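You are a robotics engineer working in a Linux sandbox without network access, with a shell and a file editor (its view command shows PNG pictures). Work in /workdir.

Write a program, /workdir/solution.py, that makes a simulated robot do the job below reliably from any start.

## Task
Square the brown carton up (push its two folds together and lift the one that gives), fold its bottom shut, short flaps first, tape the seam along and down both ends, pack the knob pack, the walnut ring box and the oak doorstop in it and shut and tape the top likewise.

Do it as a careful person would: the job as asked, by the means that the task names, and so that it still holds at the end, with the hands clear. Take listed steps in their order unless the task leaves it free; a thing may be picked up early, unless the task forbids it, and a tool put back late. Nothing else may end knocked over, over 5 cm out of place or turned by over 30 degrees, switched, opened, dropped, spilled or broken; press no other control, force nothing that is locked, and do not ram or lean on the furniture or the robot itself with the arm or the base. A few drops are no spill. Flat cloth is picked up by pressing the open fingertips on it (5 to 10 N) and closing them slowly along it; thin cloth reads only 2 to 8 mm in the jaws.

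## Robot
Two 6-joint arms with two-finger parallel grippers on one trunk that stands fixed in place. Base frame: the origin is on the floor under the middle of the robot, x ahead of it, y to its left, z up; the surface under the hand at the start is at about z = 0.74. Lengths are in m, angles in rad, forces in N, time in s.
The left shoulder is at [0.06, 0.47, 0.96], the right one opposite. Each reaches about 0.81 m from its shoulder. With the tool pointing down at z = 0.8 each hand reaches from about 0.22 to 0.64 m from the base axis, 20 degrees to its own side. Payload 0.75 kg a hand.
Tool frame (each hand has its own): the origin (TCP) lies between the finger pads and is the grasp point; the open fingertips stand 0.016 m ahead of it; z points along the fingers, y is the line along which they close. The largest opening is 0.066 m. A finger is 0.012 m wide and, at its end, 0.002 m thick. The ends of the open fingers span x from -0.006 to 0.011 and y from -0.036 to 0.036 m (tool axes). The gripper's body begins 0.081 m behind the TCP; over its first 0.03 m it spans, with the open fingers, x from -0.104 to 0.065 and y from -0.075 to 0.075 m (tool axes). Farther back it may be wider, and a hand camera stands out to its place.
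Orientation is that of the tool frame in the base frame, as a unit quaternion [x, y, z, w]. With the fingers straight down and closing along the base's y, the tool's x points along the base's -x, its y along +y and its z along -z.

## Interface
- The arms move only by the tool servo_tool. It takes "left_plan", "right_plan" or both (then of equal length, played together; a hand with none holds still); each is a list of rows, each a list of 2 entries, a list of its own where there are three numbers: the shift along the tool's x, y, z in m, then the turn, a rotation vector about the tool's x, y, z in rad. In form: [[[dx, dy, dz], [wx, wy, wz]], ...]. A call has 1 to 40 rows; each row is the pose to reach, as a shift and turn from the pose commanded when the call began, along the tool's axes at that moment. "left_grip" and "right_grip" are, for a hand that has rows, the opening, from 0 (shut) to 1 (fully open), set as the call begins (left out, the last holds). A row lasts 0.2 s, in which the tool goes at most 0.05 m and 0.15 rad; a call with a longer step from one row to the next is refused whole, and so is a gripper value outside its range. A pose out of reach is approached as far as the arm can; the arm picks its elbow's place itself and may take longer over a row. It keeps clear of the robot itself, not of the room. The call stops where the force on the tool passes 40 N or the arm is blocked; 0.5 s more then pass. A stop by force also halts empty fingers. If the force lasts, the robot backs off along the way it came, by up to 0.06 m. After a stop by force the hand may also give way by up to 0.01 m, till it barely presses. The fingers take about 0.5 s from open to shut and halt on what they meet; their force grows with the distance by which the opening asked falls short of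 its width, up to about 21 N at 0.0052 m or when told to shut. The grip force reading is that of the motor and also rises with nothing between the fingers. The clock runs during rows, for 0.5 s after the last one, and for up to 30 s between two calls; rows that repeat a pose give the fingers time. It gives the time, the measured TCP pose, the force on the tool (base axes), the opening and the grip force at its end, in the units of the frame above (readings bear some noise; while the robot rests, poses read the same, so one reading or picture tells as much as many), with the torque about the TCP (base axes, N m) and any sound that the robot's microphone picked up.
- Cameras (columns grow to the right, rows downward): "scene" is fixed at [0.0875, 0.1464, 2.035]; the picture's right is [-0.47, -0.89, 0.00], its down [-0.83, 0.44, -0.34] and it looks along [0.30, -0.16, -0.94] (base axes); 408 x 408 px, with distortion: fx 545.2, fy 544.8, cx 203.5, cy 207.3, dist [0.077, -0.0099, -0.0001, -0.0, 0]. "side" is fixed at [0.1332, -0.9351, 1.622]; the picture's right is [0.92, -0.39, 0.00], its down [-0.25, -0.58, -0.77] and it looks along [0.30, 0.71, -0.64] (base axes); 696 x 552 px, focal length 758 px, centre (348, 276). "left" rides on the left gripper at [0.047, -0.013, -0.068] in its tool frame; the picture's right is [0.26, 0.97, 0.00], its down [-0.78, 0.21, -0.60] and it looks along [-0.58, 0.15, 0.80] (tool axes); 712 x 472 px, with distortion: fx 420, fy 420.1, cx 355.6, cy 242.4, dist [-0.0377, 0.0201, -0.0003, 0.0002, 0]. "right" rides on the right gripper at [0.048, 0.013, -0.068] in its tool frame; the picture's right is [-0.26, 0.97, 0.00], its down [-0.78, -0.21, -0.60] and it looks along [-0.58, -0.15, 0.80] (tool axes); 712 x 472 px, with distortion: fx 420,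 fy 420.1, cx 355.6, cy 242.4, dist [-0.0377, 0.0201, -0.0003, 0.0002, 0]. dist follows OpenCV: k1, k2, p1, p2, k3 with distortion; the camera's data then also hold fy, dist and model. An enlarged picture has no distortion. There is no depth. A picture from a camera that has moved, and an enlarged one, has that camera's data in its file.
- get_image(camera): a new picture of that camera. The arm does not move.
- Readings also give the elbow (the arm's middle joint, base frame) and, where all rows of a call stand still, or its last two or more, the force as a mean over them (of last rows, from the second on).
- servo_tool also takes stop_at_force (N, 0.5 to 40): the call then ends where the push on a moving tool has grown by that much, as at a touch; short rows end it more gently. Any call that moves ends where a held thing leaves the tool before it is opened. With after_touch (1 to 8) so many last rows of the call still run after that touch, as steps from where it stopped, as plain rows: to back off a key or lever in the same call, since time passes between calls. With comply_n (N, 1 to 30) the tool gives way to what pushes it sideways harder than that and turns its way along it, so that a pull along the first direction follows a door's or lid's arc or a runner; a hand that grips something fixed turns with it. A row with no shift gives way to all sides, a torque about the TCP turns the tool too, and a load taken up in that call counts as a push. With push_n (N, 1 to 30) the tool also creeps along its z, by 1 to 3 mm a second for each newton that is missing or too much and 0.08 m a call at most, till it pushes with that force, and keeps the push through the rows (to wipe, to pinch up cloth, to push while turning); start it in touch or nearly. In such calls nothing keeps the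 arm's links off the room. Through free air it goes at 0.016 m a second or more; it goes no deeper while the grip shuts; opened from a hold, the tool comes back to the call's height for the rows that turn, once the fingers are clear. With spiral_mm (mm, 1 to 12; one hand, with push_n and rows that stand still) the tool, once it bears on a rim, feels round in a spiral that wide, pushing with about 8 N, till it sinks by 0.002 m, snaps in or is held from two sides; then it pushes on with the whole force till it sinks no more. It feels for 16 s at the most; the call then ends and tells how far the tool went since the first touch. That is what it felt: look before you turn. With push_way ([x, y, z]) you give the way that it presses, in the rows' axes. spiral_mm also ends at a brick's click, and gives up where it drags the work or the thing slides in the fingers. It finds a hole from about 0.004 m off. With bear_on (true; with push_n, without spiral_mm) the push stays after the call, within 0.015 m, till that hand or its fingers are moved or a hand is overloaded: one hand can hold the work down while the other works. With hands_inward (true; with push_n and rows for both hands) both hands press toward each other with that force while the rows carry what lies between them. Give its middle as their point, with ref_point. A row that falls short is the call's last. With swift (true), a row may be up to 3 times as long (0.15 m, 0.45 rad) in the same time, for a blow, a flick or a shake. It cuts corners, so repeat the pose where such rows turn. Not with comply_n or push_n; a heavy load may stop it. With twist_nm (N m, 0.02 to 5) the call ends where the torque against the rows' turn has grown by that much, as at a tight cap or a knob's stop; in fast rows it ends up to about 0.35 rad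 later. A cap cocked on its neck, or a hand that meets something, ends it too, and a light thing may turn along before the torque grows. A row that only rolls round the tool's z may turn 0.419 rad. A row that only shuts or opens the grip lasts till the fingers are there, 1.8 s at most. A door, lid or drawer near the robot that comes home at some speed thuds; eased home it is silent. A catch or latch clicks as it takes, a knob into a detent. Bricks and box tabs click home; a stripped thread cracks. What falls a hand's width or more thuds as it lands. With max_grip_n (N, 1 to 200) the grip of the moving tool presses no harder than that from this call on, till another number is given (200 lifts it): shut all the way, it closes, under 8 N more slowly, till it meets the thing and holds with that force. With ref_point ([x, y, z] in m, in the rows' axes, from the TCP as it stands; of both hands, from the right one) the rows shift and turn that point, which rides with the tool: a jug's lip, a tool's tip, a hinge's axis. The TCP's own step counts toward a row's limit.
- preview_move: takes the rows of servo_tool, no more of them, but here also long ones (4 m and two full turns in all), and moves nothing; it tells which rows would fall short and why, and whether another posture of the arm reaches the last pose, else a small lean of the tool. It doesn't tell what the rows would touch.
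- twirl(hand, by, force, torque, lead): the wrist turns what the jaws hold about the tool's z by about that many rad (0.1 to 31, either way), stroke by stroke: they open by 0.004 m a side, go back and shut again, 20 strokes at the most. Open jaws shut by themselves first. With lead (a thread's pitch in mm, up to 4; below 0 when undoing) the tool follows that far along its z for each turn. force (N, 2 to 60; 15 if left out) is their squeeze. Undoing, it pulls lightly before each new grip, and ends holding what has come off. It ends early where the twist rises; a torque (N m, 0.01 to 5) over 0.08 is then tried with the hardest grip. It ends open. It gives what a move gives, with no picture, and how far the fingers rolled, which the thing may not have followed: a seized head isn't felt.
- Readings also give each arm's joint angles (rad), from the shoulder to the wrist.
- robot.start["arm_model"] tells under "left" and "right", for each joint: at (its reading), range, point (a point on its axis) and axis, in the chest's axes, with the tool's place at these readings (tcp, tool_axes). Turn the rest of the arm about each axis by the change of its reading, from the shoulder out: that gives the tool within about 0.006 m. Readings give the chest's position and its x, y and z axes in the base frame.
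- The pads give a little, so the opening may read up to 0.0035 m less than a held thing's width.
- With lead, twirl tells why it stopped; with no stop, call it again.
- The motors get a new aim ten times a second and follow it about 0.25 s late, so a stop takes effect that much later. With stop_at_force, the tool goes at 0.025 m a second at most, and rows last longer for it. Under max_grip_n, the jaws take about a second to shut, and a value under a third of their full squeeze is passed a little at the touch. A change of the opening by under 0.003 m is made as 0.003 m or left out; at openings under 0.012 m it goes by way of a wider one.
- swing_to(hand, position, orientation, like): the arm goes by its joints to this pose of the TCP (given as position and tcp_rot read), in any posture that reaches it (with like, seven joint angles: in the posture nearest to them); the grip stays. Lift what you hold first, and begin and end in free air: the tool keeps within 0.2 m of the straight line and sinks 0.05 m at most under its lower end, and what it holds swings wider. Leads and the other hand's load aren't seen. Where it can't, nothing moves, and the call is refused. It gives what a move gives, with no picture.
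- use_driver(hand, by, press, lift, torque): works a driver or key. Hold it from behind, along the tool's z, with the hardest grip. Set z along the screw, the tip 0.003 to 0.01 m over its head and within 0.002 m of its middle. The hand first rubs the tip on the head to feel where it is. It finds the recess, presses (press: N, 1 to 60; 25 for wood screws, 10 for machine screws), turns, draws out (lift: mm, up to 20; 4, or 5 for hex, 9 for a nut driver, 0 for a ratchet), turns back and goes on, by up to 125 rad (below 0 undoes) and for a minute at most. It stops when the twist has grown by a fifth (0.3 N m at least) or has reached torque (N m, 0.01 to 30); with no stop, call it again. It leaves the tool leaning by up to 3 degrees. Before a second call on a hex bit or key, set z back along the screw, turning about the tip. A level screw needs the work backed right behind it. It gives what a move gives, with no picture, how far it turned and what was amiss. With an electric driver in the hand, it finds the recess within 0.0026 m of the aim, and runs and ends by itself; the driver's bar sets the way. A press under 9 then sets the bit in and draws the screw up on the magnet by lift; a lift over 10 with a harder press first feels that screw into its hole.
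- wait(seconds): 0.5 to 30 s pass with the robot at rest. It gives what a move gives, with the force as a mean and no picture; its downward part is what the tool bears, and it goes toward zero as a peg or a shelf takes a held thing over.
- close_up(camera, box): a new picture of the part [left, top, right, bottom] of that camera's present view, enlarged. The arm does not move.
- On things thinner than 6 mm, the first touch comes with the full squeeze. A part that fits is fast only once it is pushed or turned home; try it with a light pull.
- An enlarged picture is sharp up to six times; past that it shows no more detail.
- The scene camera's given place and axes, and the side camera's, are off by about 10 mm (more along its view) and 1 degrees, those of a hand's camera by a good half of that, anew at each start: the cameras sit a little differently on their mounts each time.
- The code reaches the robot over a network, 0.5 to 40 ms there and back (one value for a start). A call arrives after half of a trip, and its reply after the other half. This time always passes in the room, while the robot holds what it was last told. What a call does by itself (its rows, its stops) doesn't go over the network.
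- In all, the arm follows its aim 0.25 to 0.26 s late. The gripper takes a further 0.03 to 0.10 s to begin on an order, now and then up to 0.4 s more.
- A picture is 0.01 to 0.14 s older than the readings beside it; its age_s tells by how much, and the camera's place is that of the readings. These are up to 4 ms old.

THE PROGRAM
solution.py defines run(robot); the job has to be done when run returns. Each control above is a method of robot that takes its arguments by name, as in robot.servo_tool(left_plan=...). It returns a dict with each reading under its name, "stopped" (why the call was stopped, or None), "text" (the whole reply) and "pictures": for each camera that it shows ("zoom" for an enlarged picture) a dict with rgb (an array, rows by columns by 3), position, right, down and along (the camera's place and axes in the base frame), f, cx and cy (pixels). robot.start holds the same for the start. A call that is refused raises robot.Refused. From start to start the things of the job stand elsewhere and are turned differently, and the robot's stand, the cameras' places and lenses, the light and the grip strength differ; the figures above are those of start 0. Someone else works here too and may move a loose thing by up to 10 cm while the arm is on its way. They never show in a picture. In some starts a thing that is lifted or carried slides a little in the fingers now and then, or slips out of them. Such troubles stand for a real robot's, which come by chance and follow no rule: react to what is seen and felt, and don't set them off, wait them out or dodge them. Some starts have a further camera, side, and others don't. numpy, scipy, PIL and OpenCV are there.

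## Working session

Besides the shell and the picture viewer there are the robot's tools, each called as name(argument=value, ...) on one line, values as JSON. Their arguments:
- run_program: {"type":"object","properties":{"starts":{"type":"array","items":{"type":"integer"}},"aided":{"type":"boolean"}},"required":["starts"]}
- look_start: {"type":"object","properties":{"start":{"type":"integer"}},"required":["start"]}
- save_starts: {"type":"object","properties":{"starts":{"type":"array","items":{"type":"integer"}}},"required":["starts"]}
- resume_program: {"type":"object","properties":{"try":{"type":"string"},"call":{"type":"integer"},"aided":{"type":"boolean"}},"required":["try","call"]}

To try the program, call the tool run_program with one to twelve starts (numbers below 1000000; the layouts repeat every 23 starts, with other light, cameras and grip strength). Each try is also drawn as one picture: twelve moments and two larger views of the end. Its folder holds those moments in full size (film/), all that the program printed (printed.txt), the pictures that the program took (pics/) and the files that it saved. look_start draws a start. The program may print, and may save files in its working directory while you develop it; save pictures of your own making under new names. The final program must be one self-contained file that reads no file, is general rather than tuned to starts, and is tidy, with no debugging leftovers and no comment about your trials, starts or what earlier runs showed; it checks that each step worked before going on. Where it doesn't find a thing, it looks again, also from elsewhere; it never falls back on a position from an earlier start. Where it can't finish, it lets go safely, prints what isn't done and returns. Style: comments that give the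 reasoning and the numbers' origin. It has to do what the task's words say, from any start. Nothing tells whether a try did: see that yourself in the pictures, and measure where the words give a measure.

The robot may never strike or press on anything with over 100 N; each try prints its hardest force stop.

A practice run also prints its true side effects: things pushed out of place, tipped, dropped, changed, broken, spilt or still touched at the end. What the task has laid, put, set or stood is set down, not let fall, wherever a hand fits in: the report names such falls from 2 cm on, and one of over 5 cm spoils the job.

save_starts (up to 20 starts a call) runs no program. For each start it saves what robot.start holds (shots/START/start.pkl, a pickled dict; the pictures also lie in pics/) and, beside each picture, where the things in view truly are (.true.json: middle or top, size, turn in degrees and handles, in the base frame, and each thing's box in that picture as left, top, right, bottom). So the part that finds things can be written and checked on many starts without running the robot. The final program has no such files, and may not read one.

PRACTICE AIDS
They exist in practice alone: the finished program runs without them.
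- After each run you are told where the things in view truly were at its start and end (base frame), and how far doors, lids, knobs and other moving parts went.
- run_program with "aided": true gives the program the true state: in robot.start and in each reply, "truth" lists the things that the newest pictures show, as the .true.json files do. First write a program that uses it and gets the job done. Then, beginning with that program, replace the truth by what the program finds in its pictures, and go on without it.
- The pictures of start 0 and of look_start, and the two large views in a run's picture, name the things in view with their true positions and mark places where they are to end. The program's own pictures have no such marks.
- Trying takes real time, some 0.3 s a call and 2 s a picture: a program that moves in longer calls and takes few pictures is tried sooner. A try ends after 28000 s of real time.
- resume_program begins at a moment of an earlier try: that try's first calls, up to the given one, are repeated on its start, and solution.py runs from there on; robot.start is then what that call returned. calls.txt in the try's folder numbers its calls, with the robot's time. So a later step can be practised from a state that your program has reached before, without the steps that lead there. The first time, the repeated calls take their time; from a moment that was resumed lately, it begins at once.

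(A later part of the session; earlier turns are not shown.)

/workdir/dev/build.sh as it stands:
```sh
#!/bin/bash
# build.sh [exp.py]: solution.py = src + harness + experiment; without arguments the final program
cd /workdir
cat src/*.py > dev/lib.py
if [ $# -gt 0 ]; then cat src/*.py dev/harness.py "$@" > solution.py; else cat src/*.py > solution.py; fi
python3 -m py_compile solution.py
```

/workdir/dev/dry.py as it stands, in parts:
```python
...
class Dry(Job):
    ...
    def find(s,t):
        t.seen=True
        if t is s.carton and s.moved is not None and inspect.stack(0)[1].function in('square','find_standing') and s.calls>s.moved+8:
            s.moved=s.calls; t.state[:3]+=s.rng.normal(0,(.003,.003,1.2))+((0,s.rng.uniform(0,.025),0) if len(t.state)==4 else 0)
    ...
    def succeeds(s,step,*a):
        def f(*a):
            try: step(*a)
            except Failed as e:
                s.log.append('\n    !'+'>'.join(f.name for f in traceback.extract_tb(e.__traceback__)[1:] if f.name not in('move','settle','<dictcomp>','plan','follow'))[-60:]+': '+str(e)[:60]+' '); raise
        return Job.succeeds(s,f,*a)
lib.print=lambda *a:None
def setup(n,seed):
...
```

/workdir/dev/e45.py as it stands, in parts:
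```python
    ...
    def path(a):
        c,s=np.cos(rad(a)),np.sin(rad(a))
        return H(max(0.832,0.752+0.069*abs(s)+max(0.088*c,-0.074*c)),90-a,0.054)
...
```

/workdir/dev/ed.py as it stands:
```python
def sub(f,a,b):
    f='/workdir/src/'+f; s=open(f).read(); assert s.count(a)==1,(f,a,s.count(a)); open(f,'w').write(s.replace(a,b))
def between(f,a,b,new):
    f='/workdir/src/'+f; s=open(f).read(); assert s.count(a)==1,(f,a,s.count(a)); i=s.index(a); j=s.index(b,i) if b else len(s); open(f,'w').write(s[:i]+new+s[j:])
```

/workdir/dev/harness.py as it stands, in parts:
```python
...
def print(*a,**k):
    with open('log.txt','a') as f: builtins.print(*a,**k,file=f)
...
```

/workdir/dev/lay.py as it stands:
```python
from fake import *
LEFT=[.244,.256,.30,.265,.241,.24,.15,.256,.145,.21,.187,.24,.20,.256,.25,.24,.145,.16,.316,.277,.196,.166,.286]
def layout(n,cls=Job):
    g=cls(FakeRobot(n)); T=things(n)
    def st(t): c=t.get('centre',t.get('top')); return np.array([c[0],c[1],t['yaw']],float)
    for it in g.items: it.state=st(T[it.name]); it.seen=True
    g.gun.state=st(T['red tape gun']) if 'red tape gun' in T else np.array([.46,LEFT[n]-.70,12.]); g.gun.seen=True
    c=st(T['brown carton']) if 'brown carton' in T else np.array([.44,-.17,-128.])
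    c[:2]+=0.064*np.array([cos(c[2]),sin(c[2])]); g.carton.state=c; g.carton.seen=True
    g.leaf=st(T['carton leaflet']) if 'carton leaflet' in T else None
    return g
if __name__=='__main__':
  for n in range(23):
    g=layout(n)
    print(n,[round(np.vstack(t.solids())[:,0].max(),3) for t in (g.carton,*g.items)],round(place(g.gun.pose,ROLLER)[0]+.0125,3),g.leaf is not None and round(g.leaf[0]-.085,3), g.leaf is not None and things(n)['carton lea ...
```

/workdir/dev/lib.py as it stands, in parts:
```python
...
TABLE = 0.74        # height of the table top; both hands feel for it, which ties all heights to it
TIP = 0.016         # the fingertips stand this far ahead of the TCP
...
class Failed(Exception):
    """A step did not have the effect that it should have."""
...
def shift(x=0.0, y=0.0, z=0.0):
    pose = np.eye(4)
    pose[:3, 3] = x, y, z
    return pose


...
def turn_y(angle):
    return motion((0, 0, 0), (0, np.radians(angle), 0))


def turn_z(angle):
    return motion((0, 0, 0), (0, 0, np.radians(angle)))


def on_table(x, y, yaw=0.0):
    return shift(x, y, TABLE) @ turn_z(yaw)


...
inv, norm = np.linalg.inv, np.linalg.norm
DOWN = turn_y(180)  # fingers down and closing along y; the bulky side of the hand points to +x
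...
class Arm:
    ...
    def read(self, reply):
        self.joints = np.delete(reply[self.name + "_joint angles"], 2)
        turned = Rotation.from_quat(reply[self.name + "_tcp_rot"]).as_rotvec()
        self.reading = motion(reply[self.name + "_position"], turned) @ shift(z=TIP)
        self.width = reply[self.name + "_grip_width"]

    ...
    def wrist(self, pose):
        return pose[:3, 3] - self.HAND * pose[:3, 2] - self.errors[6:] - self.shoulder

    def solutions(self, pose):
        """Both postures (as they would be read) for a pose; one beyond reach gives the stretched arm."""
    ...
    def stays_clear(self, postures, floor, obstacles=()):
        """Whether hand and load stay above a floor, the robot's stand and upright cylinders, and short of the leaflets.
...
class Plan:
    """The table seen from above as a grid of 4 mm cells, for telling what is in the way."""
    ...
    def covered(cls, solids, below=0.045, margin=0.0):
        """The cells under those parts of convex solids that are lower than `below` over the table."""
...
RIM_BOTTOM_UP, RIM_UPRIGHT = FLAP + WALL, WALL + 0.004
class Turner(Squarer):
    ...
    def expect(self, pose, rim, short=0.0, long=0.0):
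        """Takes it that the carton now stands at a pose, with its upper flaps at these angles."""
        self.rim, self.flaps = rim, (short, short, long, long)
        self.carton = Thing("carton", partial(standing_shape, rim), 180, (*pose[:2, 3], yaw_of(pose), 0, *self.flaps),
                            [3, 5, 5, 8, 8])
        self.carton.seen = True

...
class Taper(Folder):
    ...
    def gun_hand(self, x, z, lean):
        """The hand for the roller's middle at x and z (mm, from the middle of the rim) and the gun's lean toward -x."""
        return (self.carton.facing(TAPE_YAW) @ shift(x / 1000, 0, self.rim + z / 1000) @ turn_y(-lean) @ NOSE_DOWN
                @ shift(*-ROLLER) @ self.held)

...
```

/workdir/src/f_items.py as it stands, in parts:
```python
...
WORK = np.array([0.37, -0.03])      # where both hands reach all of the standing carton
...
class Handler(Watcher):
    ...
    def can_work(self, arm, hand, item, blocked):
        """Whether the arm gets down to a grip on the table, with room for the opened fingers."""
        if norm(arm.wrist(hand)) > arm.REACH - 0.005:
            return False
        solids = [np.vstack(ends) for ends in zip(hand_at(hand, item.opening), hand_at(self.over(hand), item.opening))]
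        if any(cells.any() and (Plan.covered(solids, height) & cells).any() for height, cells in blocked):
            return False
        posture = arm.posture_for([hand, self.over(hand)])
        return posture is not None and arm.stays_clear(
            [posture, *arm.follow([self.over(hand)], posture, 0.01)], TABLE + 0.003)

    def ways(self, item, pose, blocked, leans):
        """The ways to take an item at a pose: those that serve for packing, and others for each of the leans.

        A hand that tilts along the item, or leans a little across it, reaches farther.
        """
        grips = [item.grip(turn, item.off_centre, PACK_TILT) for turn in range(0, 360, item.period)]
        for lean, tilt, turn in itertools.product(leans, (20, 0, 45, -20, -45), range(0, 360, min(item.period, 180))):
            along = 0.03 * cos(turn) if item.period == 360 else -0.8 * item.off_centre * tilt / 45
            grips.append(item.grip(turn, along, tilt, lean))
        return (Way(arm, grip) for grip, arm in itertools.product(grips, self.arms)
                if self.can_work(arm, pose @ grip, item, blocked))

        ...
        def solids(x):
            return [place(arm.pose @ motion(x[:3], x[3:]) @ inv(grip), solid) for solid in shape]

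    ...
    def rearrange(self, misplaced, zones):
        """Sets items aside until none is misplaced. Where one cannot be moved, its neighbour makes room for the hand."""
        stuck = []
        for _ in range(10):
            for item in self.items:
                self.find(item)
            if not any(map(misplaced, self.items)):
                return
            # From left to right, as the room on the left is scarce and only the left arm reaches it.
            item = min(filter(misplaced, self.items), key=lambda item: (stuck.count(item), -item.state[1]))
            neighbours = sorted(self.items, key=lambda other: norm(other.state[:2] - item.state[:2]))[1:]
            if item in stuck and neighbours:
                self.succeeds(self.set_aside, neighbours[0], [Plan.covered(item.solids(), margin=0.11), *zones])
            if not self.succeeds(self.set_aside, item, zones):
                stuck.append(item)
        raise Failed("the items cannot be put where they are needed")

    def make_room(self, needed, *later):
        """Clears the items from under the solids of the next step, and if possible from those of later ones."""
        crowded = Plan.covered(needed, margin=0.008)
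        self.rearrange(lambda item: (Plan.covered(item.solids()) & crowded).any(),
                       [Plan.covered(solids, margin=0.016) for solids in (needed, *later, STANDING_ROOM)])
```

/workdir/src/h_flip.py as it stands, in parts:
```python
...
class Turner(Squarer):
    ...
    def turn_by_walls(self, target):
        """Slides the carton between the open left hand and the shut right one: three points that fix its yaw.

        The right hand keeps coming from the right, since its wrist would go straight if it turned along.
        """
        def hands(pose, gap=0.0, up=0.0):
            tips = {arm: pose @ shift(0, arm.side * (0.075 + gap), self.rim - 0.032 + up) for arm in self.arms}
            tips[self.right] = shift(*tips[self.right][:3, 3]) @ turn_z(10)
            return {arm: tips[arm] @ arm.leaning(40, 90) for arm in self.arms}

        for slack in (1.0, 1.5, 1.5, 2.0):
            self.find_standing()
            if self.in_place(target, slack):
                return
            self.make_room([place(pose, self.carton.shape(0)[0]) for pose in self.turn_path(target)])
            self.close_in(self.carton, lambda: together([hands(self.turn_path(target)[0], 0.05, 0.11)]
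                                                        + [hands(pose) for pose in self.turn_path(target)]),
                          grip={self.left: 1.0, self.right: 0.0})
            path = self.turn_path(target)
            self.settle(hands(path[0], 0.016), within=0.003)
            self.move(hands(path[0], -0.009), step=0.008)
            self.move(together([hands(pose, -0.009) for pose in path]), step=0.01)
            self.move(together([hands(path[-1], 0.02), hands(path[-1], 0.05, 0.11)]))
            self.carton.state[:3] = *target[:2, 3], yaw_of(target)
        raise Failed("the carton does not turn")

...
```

```bash
cd /workdir; sed -i 's/together(\[hands(self.turn_path(target)\[0\], 0.05, 0.11)\]/together([hands(self.turn_path(target)[0], 0.02, 0.09)]/' src/h_flip.py; dev/build.sh; cd dev; OMP_NUM_THREADS=1 timeout 570 python3 dry.py [0,1] 99 | cut -c1-160 > dry.txt; grep -B1 -E '^    ' dry.txt | grep -v '^--'; wc -l dry.txt
```

```text
5 0 13s oww||||kk|o|w|
    !shut>seal>lay_tape>roll: the right arm does not reach [ 0.63  -0.2    0.902] | 
    x stand let_go 2
8 0 5s okk||||k|o|w|| 
    x stand set_down>approach>swing 28
4 0 69s wk|||k
    !ide>pick>pick>close_in><lambda>>plan_move><genexpr>>can_work: the right arm does not reach [ 0.338 -0.389  0.831] o
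    !ide>pick>pick>close_in><lambda>>plan_move><genexpr>>can_work: the right arm does not reach [ 0.344 -0.374  0.833] k
    !ide>pick>pick>close_in><lambda>>plan_move><genexpr>>can_work: the right arm does not reach [ 0.338 -0.389  0.831] o
    !ide>pick>pick>close_in><lambda>>plan_move><genexpr>>can_work: the right arm does not reach [ 0.344 -0.374  0.833] k
    !ide>pick>pick>close_in><lambda>>plan_move><genexpr>>can_work: the right arm does not reach [ 0.338 -0.389  0.831] o
    !ide>pick>pick>close_in><lambda>>plan_move><genexpr>>can_work: the right arm does not reach [ 0.344 -0.374  0.833] k
    !ide>pick>pick>close_in><lambda>>plan_move><genexpr>>can_work: the right arm does not reach [ 0.338 -0.389  0.831] o
    !ide>pick>pick>close_in><lambda>>plan_move><genexpr>>can_work: the right arm does not reach [ 0.344 -0.374  0.833] k
    !ide>pick>pick>close_in><lambda>>plan_move><genexpr>>can_work: the right arm does not reach [ 0.338 -0.389  0.831] o
    !ide>pick>pick>close_in><lambda>>plan_move><genexpr>>can_work: the right arm does not reach [ 0.344 -0.374  0.833] k
    !ide>pick>pick>close_in><lambda>>plan_move><genexpr>>can_work: the right arm does not reach [ 0.338 -0.389  0.831] o
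    !ide>pick>pick>close_in><lambda>>plan_move><genexpr>>can_work: the right arm does not reach [ 0.344 -0.374  0.833] k
    !ide>pick>pick>close_in><lambda>>plan_move><genexpr>>can_work: the right arm does not reach [ 0.338 -0.389  0.831] o
    !ide>pick>pick>close_in><lambda>>plan_move><genexpr>>can_work: the right arm does not reach [ 0.344 -0.374  0.833] k
    !ide>pick>pick>close_in><lambda>>plan_move><genexpr>>can_work: the right arm does not reach [ 0.338 -0.389  0.831] o
    !ide>pick>pick>close_in><lambda>>plan_move><genexpr>>can_work: the right arm does not reach [ 0.344 -0.374  0.833] k
    !ide>pick>pick>close_in><lambda>>plan_move><genexpr>>can_work: the right arm does not reach [ 0.338 -0.389  0.831] o
    !ide>pick>pick>close_in><lambda>>plan_move><genexpr>>can_work: the right arm does not reach [ 0.344 -0.374  0.833] k
    !ide>pick>pick>close_in><lambda>>plan_move><genexpr>>can_work: the right arm does not reach [ 0.338 -0.389  0.831] 
    !turn_over>close_in>make_room>rearrange: the items cannot be put where they are needed k
    !ide>pick>pick>close_in><lambda>>plan_move><genexpr>>can_work: the right arm does not reach [ 0.338 -0.389  0.831] o
    !ide>pick>pick>close_in><lambda>>plan_move><genexpr>>can_work: the right arm does not reach [ 0.344 -0.374  0.833] k
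    !ide>pick>pick>close_in><lambda>>plan_move><genexpr>>can_work: the right arm does not reach [ 0.338 -0.389  0.831] o
    !ide>pick>pick>close_in><lambda>>plan_move><genexpr>>can_work: the right arm does not reach [ 0.344 -0.374  0.833] k
    !ide>pick>pick>close_in><lambda>>plan_move><genexpr>>can_work: the right arm does not reach [ 0.338 -0.389  0.831] o
    !ide>pick>pick>close_in><lambda>>plan_move><genexpr>>can_work: the right arm does not reach [ 0.344 -0.374  0.833] k
    !ide>pick>pick>close_in><lambda>>plan_move><genexpr>>can_work: the right arm does not reach [ 0.338 -0.389  0.831] o
    !ide>pick>pick>close_in><lambda>>plan_move><genexpr>>can_work: the right arm does not reach [ 0.344 -0.374  0.833] k
    !ide>pick>pick>close_in><lambda>>plan_move><genexpr>>can_work: the right arm does not reach [ 0.338 -0.389  0.831] o
    !ide>pick>pick>close_in><lambda>>plan_move><genexpr>>can_work: the right arm does not reach [ 0.344 -0.374  0.833] k
    !ide>pick>pick>close_in><lambda>>plan_move><genexpr>>can_work: the right arm does not reach [ 0.338 -0.389  0.831] o
    !ide>pick>pick>close_in><lambda>>plan_move><genexpr>>can_work: the right arm does not reach [ 0.344 -0.374  0.833] k
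    !ide>pick>pick>close_in><lambda>>plan_move><genexpr>>can_work: the right arm does not reach [ 0.338 -0.389  0.831] o
    !ide>pick>pick>close_in><lambda>>plan_move><genexpr>>can_work: the right arm does not reach [ 0.344 -0.374  0.833] k
    !ide>pick>pick>close_in><lambda>>plan_move><genexpr>>can_work: the right arm does not reach [ 0.338 -0.389  0.831] o
    !ide>pick>pick>close_in><lambda>>plan_move><genexpr>>can_work: the right arm does not reach [ 0.344 -0.374  0.833] k
    !ide>pick>pick>close_in><lambda>>plan_move><genexpr>>can_work: the right arm does not reach [ 0.338 -0.389  0.831] o
    !ide>pick>pick>close_in><lambda>>plan_move><genexpr>>can_work: the right arm does not reach [ 0.344 -0.374  0.833] k
    !ide>pick>pick>close_in><lambda>>plan_move><genexpr>>can_work: the right arm does not reach [ 0.338 -0.389  0.831] 
    !turn_over>close_in>make_room>rearrange: the items cannot be put where they are needed NOT DONE turning it over
12 0 68s ok|||k
    !ide>pick>pick>close_in><lambda>>plan_move><genexpr>>can_work: the right arm does not reach [ 0.33  -0.412  0.831] w
    !ide>pick>pick>close_in><lambda>>plan_move><genexpr>>can_work: the right arm does not reach [ 0.325 -0.412  0.837] k
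    !ide>pick>pick>close_in><lambda>>plan_move><genexpr>>can_work: the right arm does not reach [ 0.33  -0.412  0.831] w
    !ide>pick>pick>close_in><lambda>>plan_move><genexpr>>can_work: the right arm does not reach [ 0.325 -0.412  0.837] k
    !ide>pick>pick>close_in><lambda>>plan_move><genexpr>>can_work: the right arm does not reach [ 0.33  -0.412  0.831] w
    !ide>pick>pick>close_in><lambda>>plan_move><genexpr>>can_work: the right arm does not reach [ 0.325 -0.412  0.837] k
    !ide>pick>pick>close_in><lambda>>plan_move><genexpr>>can_work: the right arm does not reach [ 0.33  -0.412  0.831] w
    !ide>pick>pick>close_in><lambda>>plan_move><genexpr>>can_work: the right arm does not reach [ 0.325 -0.412  0.837] k
    !ide>pick>pick>close_in><lambda>>plan_move><genexpr>>can_work: the right arm does not reach [ 0.33  -0.412  0.831] w
    !ide>pick>pick>close_in><lambda>>plan_move><genexpr>>can_work: the right arm does not reach [ 0.325 -0.412  0.837] k
    !ide>pick>pick>close_in><lambda>>plan_move><genexpr>>can_work: the right arm does not reach [ 0.33  -0.412  0.831] w
    !ide>pick>pick>close_in><lambda>>plan_move><genexpr>>can_work: the right arm does not reach [ 0.325 -0.412  0.837] k
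    !ide>pick>pick>close_in><lambda>>plan_move><genexpr>>can_work: the right arm does not reach [ 0.33  -0.412  0.831] w
    !ide>pick>pick>close_in><lambda>>plan_move><genexpr>>can_work: the right arm does not reach [ 0.325 -0.412  0.837] k
    !ide>pick>pick>close_in><lambda>>plan_move><genexpr>>can_work: the right arm does not reach [ 0.33  -0.412  0.831] w
    !ide>pick>pick>close_in><lambda>>plan_move><genexpr>>can_work: the right arm does not reach [ 0.325 -0.412  0.837] k
    !ide>pick>pick>close_in><lambda>>plan_move><genexpr>>can_work: the right arm does not reach [ 0.33  -0.412  0.831] w
    !ide>pick>pick>close_in><lambda>>plan_move><genexpr>>can_work: the right arm does not reach [ 0.325 -0.412  0.837] k
    !ide>pick>pick>close_in><lambda>>plan_move><genexpr>>can_work: the right arm does not reach [ 0.33  -0.412  0.831] 
    !turn_over>close_in>make_room>rearrange: the items cannot be put where they are needed k
    !ide>pick>pick>close_in><lambda>>plan_move><genexpr>>can_work: the right arm does not reach [ 0.33  -0.412  0.831] w
    !ide>pick>pick>close_in><lambda>>plan_move><genexpr>>can_work: the right arm does not reach [ 0.325 -0.412  0.837] k
    !ide>pick>pick>close_in><lambda>>plan_move><genexpr>>can_work: the right arm does not reach [ 0.33  -0.412  0.831] w
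    !ide>pick>pick>close_in><lambda>>plan_move><genexpr>>can_work: the right arm does not reach [ 0.325 -0.412  0.837] k
    !ide>pick>pick>close_in><lambda>>plan_move><genexpr>>can_work: the right arm does not reach [ 0.33  -0.412  0.831] w
    !ide>pick>pick>close_in><lambda>>plan_move><genexpr>>can_work: the right arm does not reach [ 0.325 -0.412  0.837] k
    !ide>pick>pick>close_in><lambda>>plan_move><genexpr>>can_work: the right arm does not reach [ 0.33  -0.412  0.831] w
    !ide>pick>pick>close_in><lambda>>plan_move><genexpr>>can_work: the right arm does not reach [ 0.325 -0.412  0.837] k
    !ide>pick>pick>close_in><lambda>>plan_move><genexpr>>can_work: the right arm does not reach [ 0.33  -0.412  0.831] w
    !ide>pick>pick>close_in><lambda>>plan_move><genexpr>>can_work: the right arm does not reach [ 0.325 -0.412  0.837] k
    !ide>pick>pick>close_in><lambda>>plan_move><genexpr>>can_work: the right arm does not reach [ 0.33  -0.412  0.831] w
    !ide>pick>pick>close_in><lambda>>plan_move><genexpr>>can_work: the right arm does not reach [ 0.325 -0.412  0.837] k
    !ide>pick>pick>close_in><lambda>>plan_move><genexpr>>can_work: the right arm does not reach [ 0.33  -0.412  0.831] w
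    !ide>pick>pick>close_in><lambda>>plan_move><genexpr>>can_work: the right arm does not reach [ 0.325 -0.412  0.837] k
    !ide>pick>pick>close_in><lambda>>plan_move><genexpr>>can_work: the right arm does not reach [ 0.33  -0.412  0.831] w
    !ide>pick>pick>close_in><lambda>>plan_move><genexpr>>can_work: the right arm does not reach [ 0.325 -0.412  0.837] k
    !ide>pick>pick>close_in><lambda>>plan_move><genexpr>>can_work: the right arm does not reach [ 0.33  -0.412  0.831] w
    !ide>pick>pick>close_in><lambda>>plan_move><genexpr>>can_work: the right arm does not reach [ 0.325 -0.412  0.837] k
    !ide>pick>pick>close_in><lambda>>plan_move><genexpr>>can_work: the right arm does not reach [ 0.33  -0.412  0.831] 
    !turn_over>close_in>make_room>rearrange: the items cannot be put where they are needed NOT DONE turning it over
15 0 82s wo||||kk
    !ide>pick>pick>close_in><lambda>>plan_move><genexpr>>can_work: the right arm does not reach [ 0.338 -0.377  0.831] o
    !ide>pick>pick>close_in><lambda>>plan_move><genexpr>>can_work: the right arm does not reach [ 0.344 -0.35   0.833] k
    !ide>pick>pick>close_in><lambda>>plan_move><genexpr>>can_work: the right arm does not reach [ 0.338 -0.377  0.831] o
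    !ide>pick>pick>close_in><lambda>>plan_move><genexpr>>can_work: the right arm does not reach [ 0.344 -0.35   0.833] k
    !ide>pick>pick>close_in><lambda>>plan_move><genexpr>>can_work: the right arm does not reach [ 0.338 -0.377  0.831] o
    !ide>pick>pick>close_in><lambda>>plan_move><genexpr>>can_work: the right arm does not reach [ 0.344 -0.35   0.833] k
    !ide>pick>pick>close_in><lambda>>plan_move><genexpr>>can_work: the right arm does not reach [ 0.338 -0.377  0.831] o
    !ide>pick>pick>close_in><lambda>>plan_move><genexpr>>can_work: the right arm does not reach [ 0.344 -0.35   0.833] k
    !ide>pick>pick>close_in><lambda>>plan_move><genexpr>>can_work: the right arm does not reach [ 0.338 -0.377  0.831] o
    !ide>pick>pick>close_in><lambda>>plan_move><genexpr>>can_work: the right arm does not reach [ 0.344 -0.35   0.833] k
    !ide>pick>pick>close_in><lambda>>plan_move><genexpr>>can_work: the right arm does not reach [ 0.338 -0.377  0.831] o
    !ide>pick>pick>close_in><lambda>>plan_move><genexpr>>can_work: the right arm does not reach [ 0.344 -0.35   0.833] k
    !ide>pick>pick>close_in><lambda>>plan_move><genexpr>>can_work: the right arm does not reach [ 0.338 -0.377  0.831] o
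    !ide>pick>pick>close_in><lambda>>plan_move><genexpr>>can_work: the right arm does not reach [ 0.344 -0.35   0.833] k
    !ide>pick>pick>close_in><lambda>>plan_move><genexpr>>can_work: the right arm does not reach [ 0.338 -0.377  0.831] o
    !ide>pick>pick>close_in><lambda>>plan_move><genexpr>>can_work: the right arm does not reach [ 0.344 -0.35   0.833] k
    !ide>pick>pick>close_in><lambda>>plan_move><genexpr>>can_work: the right arm does not reach [ 0.338 -0.377  0.831] o
    !ide>pick>pick>close_in><lambda>>plan_move><genexpr>>can_work: the right arm does not reach [ 0.344 -0.35   0.833] k
    !ide>pick>pick>close_in><lambda>>plan_move><genexpr>>can_work: the right arm does not reach [ 0.338 -0.377  0.831] 
    !pack>pick>pick>close_in>choose>rearrange: the items cannot be put where they are needed kk
    !ide>pick>pick>close_in><lambda>>plan_move><genexpr>>can_work: the right arm does not reach [ 0.338 -0.377  0.831] o
    !ide>pick>pick>close_in><lambda>>plan_move><genexpr>>can_work: the right arm does not reach [ 0.344 -0.35   0.833] k
    !ide>pick>pick>close_in><lambda>>plan_move><genexpr>>can_work: the right arm does not reach [ 0.338 -0.377  0.831] o
    !ide>pick>pick>close_in><lambda>>plan_move><genexpr>>can_work: the right arm does not reach [ 0.344 -0.35   0.833] k
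    !ide>pick>pick>close_in><lambda>>plan_move><genexpr>>can_work: the right arm does not reach [ 0.338 -0.377  0.831] o
    !ide>pick>pick>close_in><lambda>>plan_move><genexpr>>can_work: the right arm does not reach [ 0.344 -0.35   0.833] k
    !ide>pick>pick>close_in><lambda>>plan_move><genexpr>>can_work: the right arm does not reach [ 0.338 -0.377  0.831] o
    !ide>pick>pick>close_in><lambda>>plan_move><genexpr>>can_work: the right arm does not reach [ 0.344 -0.35   0.833] k
    !ide>pick>pick>close_in><lambda>>plan_move><genexpr>>can_work: the right arm does not reach [ 0.338 -0.377  0.831] o
    !ide>pick>pick>close_in><lambda>>plan_move><genexpr>>can_work: the right arm does not reach [ 0.344 -0.35   0.833] k
    !ide>pick>pick>close_in><lambda>>plan_move><genexpr>>can_work: the right arm does not reach [ 0.338 -0.377  0.831] o
    !ide>pick>pick>close_in><lambda>>plan_move><genexpr>>can_work: the right arm does not reach [ 0.344 -0.35   0.833] k
    !ide>pick>pick>close_in><lambda>>plan_move><genexpr>>can_work: the right arm does not reach [ 0.338 -0.377  0.831] o
    !ide>pick>pick>close_in><lambda>>plan_move><genexpr>>can_work: the right arm does not reach [ 0.344 -0.35   0.833] k
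    !ide>pick>pick>close_in><lambda>>plan_move><genexpr>>can_work: the right arm does not reach [ 0.338 -0.377  0.831] o
    !ide>pick>pick>close_in><lambda>>plan_move><genexpr>>can_work: the right arm does not reach [ 0.344 -0.35   0.833] k
    !ide>pick>pick>close_in><lambda>>plan_move><genexpr>>can_work: the right arm does not reach [ 0.338 -0.377  0.831] o
    !ide>pick>pick>close_in><lambda>>plan_move><genexpr>>can_work: the right arm does not reach [ 0.344 -0.35   0.833] k
    !ide>pick>pick>close_in><lambda>>plan_move><genexpr>>can_work: the right arm does not reach [ 0.338 -0.377  0.831] 
    !pack>pick>pick>close_in>choose>rearrange: the items cannot be put where they are needed NOT DONE packing the knob pack
18 0 100s wkk
    !ck>pick>close_in><lambda>>plan_move>moves><genexpr>>can_work: the left arm does not reach [0.312 0.295 0.829] ook
    !ck>pick>close_in><lambda>>plan_move>moves><genexpr>>can_work: the left arm does not reach [0.312 0.295 0.829] ook
    !ck>pick>close_in><lambda>>plan_move>moves><genexpr>>can_work: the left arm does not reach [0.312 0.295 0.829] ook
    !ck>pick>close_in><lambda>>plan_move>moves><genexpr>>can_work: the left arm does not reach [0.312 0.295 0.829] ook
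    !ck>pick>close_in><lambda>>plan_move>moves><genexpr>>can_work: the left arm does not reach [0.312 0.295 0.829] o
    !square_up>drag>make_room>rearrange: the items cannot be put where they are needed k
    !ck>pick>close_in><lambda>>plan_move>moves><genexpr>>can_work: the left arm does not reach [0.312 0.295 0.829] ok
    !ck>pick>close_in><lambda>>plan_move>moves><genexpr>>can_work: the left arm does not reach [0.312 0.295 0.829] ook
    !ck>pick>close_in><lambda>>plan_move>moves><genexpr>>can_work: the left arm does not reach [0.312 0.295 0.829] ook
    !ck>pick>close_in><lambda>>plan_move>moves><genexpr>>can_work: the left arm does not reach [0.312 0.295 0.829] ook
    !ck>pick>close_in><lambda>>plan_move>moves><genexpr>>can_work: the left arm does not reach [0.312 0.295 0.829] ook
    !ck>pick>close_in><lambda>>plan_move>moves><genexpr>>can_work: the left arm does not reach [0.312 0.295 0.829] 
    !square_up>drag>make_room>rearrange: the items cannot be put where they are needed NOT DONE squaring the carton up
17 0 321s owkk||||kk
    !set_aside>pick>pick>close_in><lambda>>plan_move: there is no room for the knob pack w
    !ide>pick>pick>close_in><lambda>>plan_move><genexpr>>can_work: the right arm does not reach [ 0.304 -0.364  0.837] k
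    !set_aside>pick>pick>close_in><lambda>>plan_move: there is no room for the knob pack w
    !ide>pick>pick>close_in><lambda>>plan_move><genexpr>>can_work: the right arm does not reach [ 0.304 -0.364  0.837] k
    !set_aside>pick>pick>close_in><lambda>>plan_move: there is no room for the knob pack w
    !ide>pick>pick>close_in><lambda>>plan_move><genexpr>>can_work: the right arm does not reach [ 0.304 -0.364  0.837] k
    !set_aside>pick>pick>close_in><lambda>>plan_move: there is no room for the knob pack w
    !ide>pick>pick>close_in><lambda>>plan_move><genexpr>>can_work: the right arm does not reach [ 0.304 -0.364  0.837] k
    !set_aside>pick>pick>close_in><lambda>>plan_move: there is no room for the knob pack w
    !ide>pick>pick>close_in><lambda>>plan_move><genexpr>>can_work: the right arm does not reach [ 0.304 -0.364  0.837] k
    !set_aside>pick>pick>close_in><lambda>>plan_move: there is no room for the knob pack w
    !ide>pick>pick>close_in><lambda>>plan_move><genexpr>>can_work: the right arm does not reach [ 0.304 -0.364  0.837] k
    !set_aside>pick>pick>close_in><lambda>>plan_move: there is no room for the knob pack w
    !ide>pick>pick>close_in><lambda>>plan_move><genexpr>>can_work: the right arm does not reach [ 0.304 -0.364  0.837] k
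    !set_aside>pick>pick>close_in><lambda>>plan_move: there is no room for the knob pack w
    !ide>pick>pick>close_in><lambda>>plan_move><genexpr>>can_work: the right arm does not reach [ 0.304 -0.364  0.837] k
    !set_aside>pick>pick>close_in><lambda>>plan_move: there is no room for the knob pack w
    !ide>pick>pick>close_in><lambda>>plan_move><genexpr>>can_work: the right arm does not reach [ 0.304 -0.364  0.837] k
    !set_aside>pick>pick>close_in><lambda>>plan_move: there is no room for the knob pack 
    !pack>pick>pick>close_in>choose>rearrange: the items cannot be put where they are needed kk
    !set_aside>pick>pick>close_in><lambda>>plan_move: there is no room for the knob pack w
    !ide>pick>pick>close_in><lambda>>plan_move><genexpr>>can_work: the right arm does not reach [ 0.304 -0.364  0.837] k
    !set_aside>pick>pick>close_in><lambda>>plan_move: there is no room for the knob pack w
    !ide>pick>pick>close_in><lambda>>plan_move><genexpr>>can_work: the right arm does not reach [ 0.304 -0.364  0.837] k
    !set_aside>pick>pick>close_in><lambda>>plan_move: there is no room for the knob pack w
    !ide>pick>pick>close_in><lambda>>plan_move><genexpr>>can_work: the right arm does not reach [ 0.304 -0.364  0.837] k
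    !set_aside>pick>pick>close_in><lambda>>plan_move: there is no room for the knob pack w
    !ide>pick>pick>close_in><lambda>>plan_move><genexpr>>can_work: the right arm does not reach [ 0.304 -0.364  0.837] k
    !set_aside>pick>pick>close_in><lambda>>plan_move: there is no room for the knob pack w
    !ide>pick>pick>close_in><lambda>>plan_move><genexpr>>can_work: the right arm does not reach [ 0.304 -0.364  0.837] k
    !set_aside>pick>pick>close_in><lambda>>plan_move: there is no room for the knob pack w
    !ide>pick>pick>close_in><lambda>>plan_move><genexpr>>can_work: the right arm does not reach [ 0.304 -0.364  0.837] k
    !set_aside>pick>pick>close_in><lambda>>plan_move: there is no room for the knob pack w
    !ide>pick>pick>close_in><lambda>>plan_move><genexpr>>can_work: the right arm does not reach [ 0.304 -0.364  0.837] k
    !set_aside>pick>pick>close_in><lambda>>plan_move: there is no room for the knob pack w
    !ide>pick>pick>close_in><lambda>>plan_move><genexpr>>can_work: the right arm does not reach [ 0.304 -0.364  0.837] k
    !set_aside>pick>pick>close_in><lambda>>plan_move: there is no room for the knob pack w
    !ide>pick>pick>close_in><lambda>>plan_move><genexpr>>can_work: the right arm does not reach [ 0.304 -0.364  0.837] k
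    !set_aside>pick>pick>close_in><lambda>>plan_move: there is no room for the knob pack 
    !pack>pick>pick>close_in>choose>rearrange: the items cannot be put where they are needed NOT DONE packing the knob pack
1 1 8s (waln [-0.02  0.   -5.16])ow||||k|o|w|
    !shut>seal>lay_tape>roll: the right arm does not reach [ 0.629 -0.2    0.916] |
206 dry.txt
```

```bash
cd /workdir; python3 - <<'E'
import sys,re; sys.path.insert(0,'dev')
from ed import *
between('f_items.py','        return posture is not None and arm.stays_clear(','    def ways(','''        return posture is not None and arm.stays_clear([posture], TABLE + 0.003)

''')
between('f_items.py','        stuck = []\n','    def make_room','''        stuck = []
        for _ in range(10):
            for item in self.items:
                self.find(item)
            if not any(map(misplaced, self.items)):
                return
            # From left to right, as the room on the left is scarce and only the left arm reaches it.
            item = min(filter(misplaced, self.items), key=lambda item: (stuck.count(item), -item.state[1]))
            neighbours = sorted(self.items, key=lambda other: norm(other.state[:2] - item.state[:2]))[1:]
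            if stuck.count(item) > len(neighbours) + 1:
                break
            if item in stuck and neighbours:
                self.succeeds(self.set_aside, neighbours[(stuck.count(item) - 1) % len(neighbours)],
                              [Plan.covered(item.solids(), margin=0.11), *zones])
            if not self.succeeds(self.set_aside, item, zones):
                stuck.append(item)
        raise Failed("the items cannot be put where they are needed")

''')
s=open('dev/dry.py').read()
s=s.replace("except Failed as e:\n                s.log.append(","except Failed as e:\n                if sum('!' in l for l in s.log)<3: s.log.append(")
s=s.replace("""+str(e)[:60]+' '); raise""","""+str(e)[:60]+' ')
                raise""")
open('dev/dry.py','w').write(s)
E
dev/build.sh; cd dev; cat > t9.py <<'E'
from dry import *
g=setup(13,0); a=g.right; a.errors[:]=0
stops=[(140,40,-55),(135,5,-62),(125,-30,-62),(85,-30,-62),(112,24,-50),(85,-5,-30),(-20,-5,0),(-88,-5,25),(-122,-18,64),(-75,-45,64),(-135,-40,55),(-160,-20,45),(-160,70,20),(-60,110,0)]
for rim in (RIM_BOTTOM_UP,RIM_UPRIGHT):
  for hang in (28,38,46):
    g.expect(on_table(*WORK,-35),rim); g.held=shift(-0.051, -0.018, 0.032) @ turn_y(-hang) @ turn_z(180) @ DOWN @ shift(z=TIP)
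    P=[g.gun_hand(*s) for s in stops]; Q=np.array([a.solutions(p)[0] for p in P])
    print(round(rim,2),hang,np.int32([norm(a.wrist(p))*1e3 for p in P]),'q4',Q[:,3].min().round(2),Q[:,3].max().round(2),'q5',Q[:,4].min().round(2),Q[:,4].max().round(2),'q6',Q[:,5].min().round(2),Q[:,5].max().round(2))
print(Q)
E
python3 t9.py
```

```text
0.16 28 [546 542 533 504 518 472 422 452 516 481 509 514 514 493] q4 -1.6 1.56 q5 0.24 1.23 q6 -1.05 0.94
0.16 38 [579 575 565 536 551 504 454 484 550 514 542 547 547 527] q4 -1.41 1.37 q5 0.52 1.4 q6 -0.8 0.75
0.16 46 [606 602 592 563 578 530 481 511 577 541 569 574 575 555] q4 -1.29 1.25 q5 0.75 1.59 q6 -0.65 0.62
0.1 28 [535 540 534 505 507 454 393 427 511 478 501 500 482 453] q4 -1.67 1.61 q5 0.05 1.22 q6 -1.29 1.25
0.1 38 [568 572 565 536 538 483 423 457 543 510 533 531 514 486] q4 -1.45 1.4 q5 0.32 1.37 q6 -0.99 0.89
0.1 46 [594 598 591 562 565 509 449 483 570 536 559 557 541 513] q4 -1.32 1.27 q5 0.55 1.54 q6 -0.81 0.75
[[ 0.129  1.037  0.582  1.147  1.518 -0.482]
 [ 0.114  1.193  0.514  1.227  1.54  -0.487]
 [ 0.125  1.189  0.641  1.236  1.488 -0.6  ]
 [ 0.173  1.031  0.963  1.27   1.394 -0.743]
 [ 0.181  0.839  0.936  1.115  1.371 -0.655]
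 [ 0.342  0.508  1.344  0.948  1.028 -0.811]
 [ 0.926  0.158  1.669  0.045  0.547 -0.063]
 [ 1.426  0.325  1.489 -0.847  0.893  0.692]
 [ 1.76   0.966  0.886 -1.267  1.464  0.588]
 [ 1.699  0.875  1.164 -1.316  1.357  0.754]
 [ 1.737  0.878  0.986 -1.182  1.372  0.687]
 [ 1.715  0.759  1.001 -1.064  1.318  0.68 ]
 [ 1.51   0.376  1.131 -0.683  1.139  0.542]
 [ 1.027  0.134  1.315 -0.058  0.927  0.083]]
```

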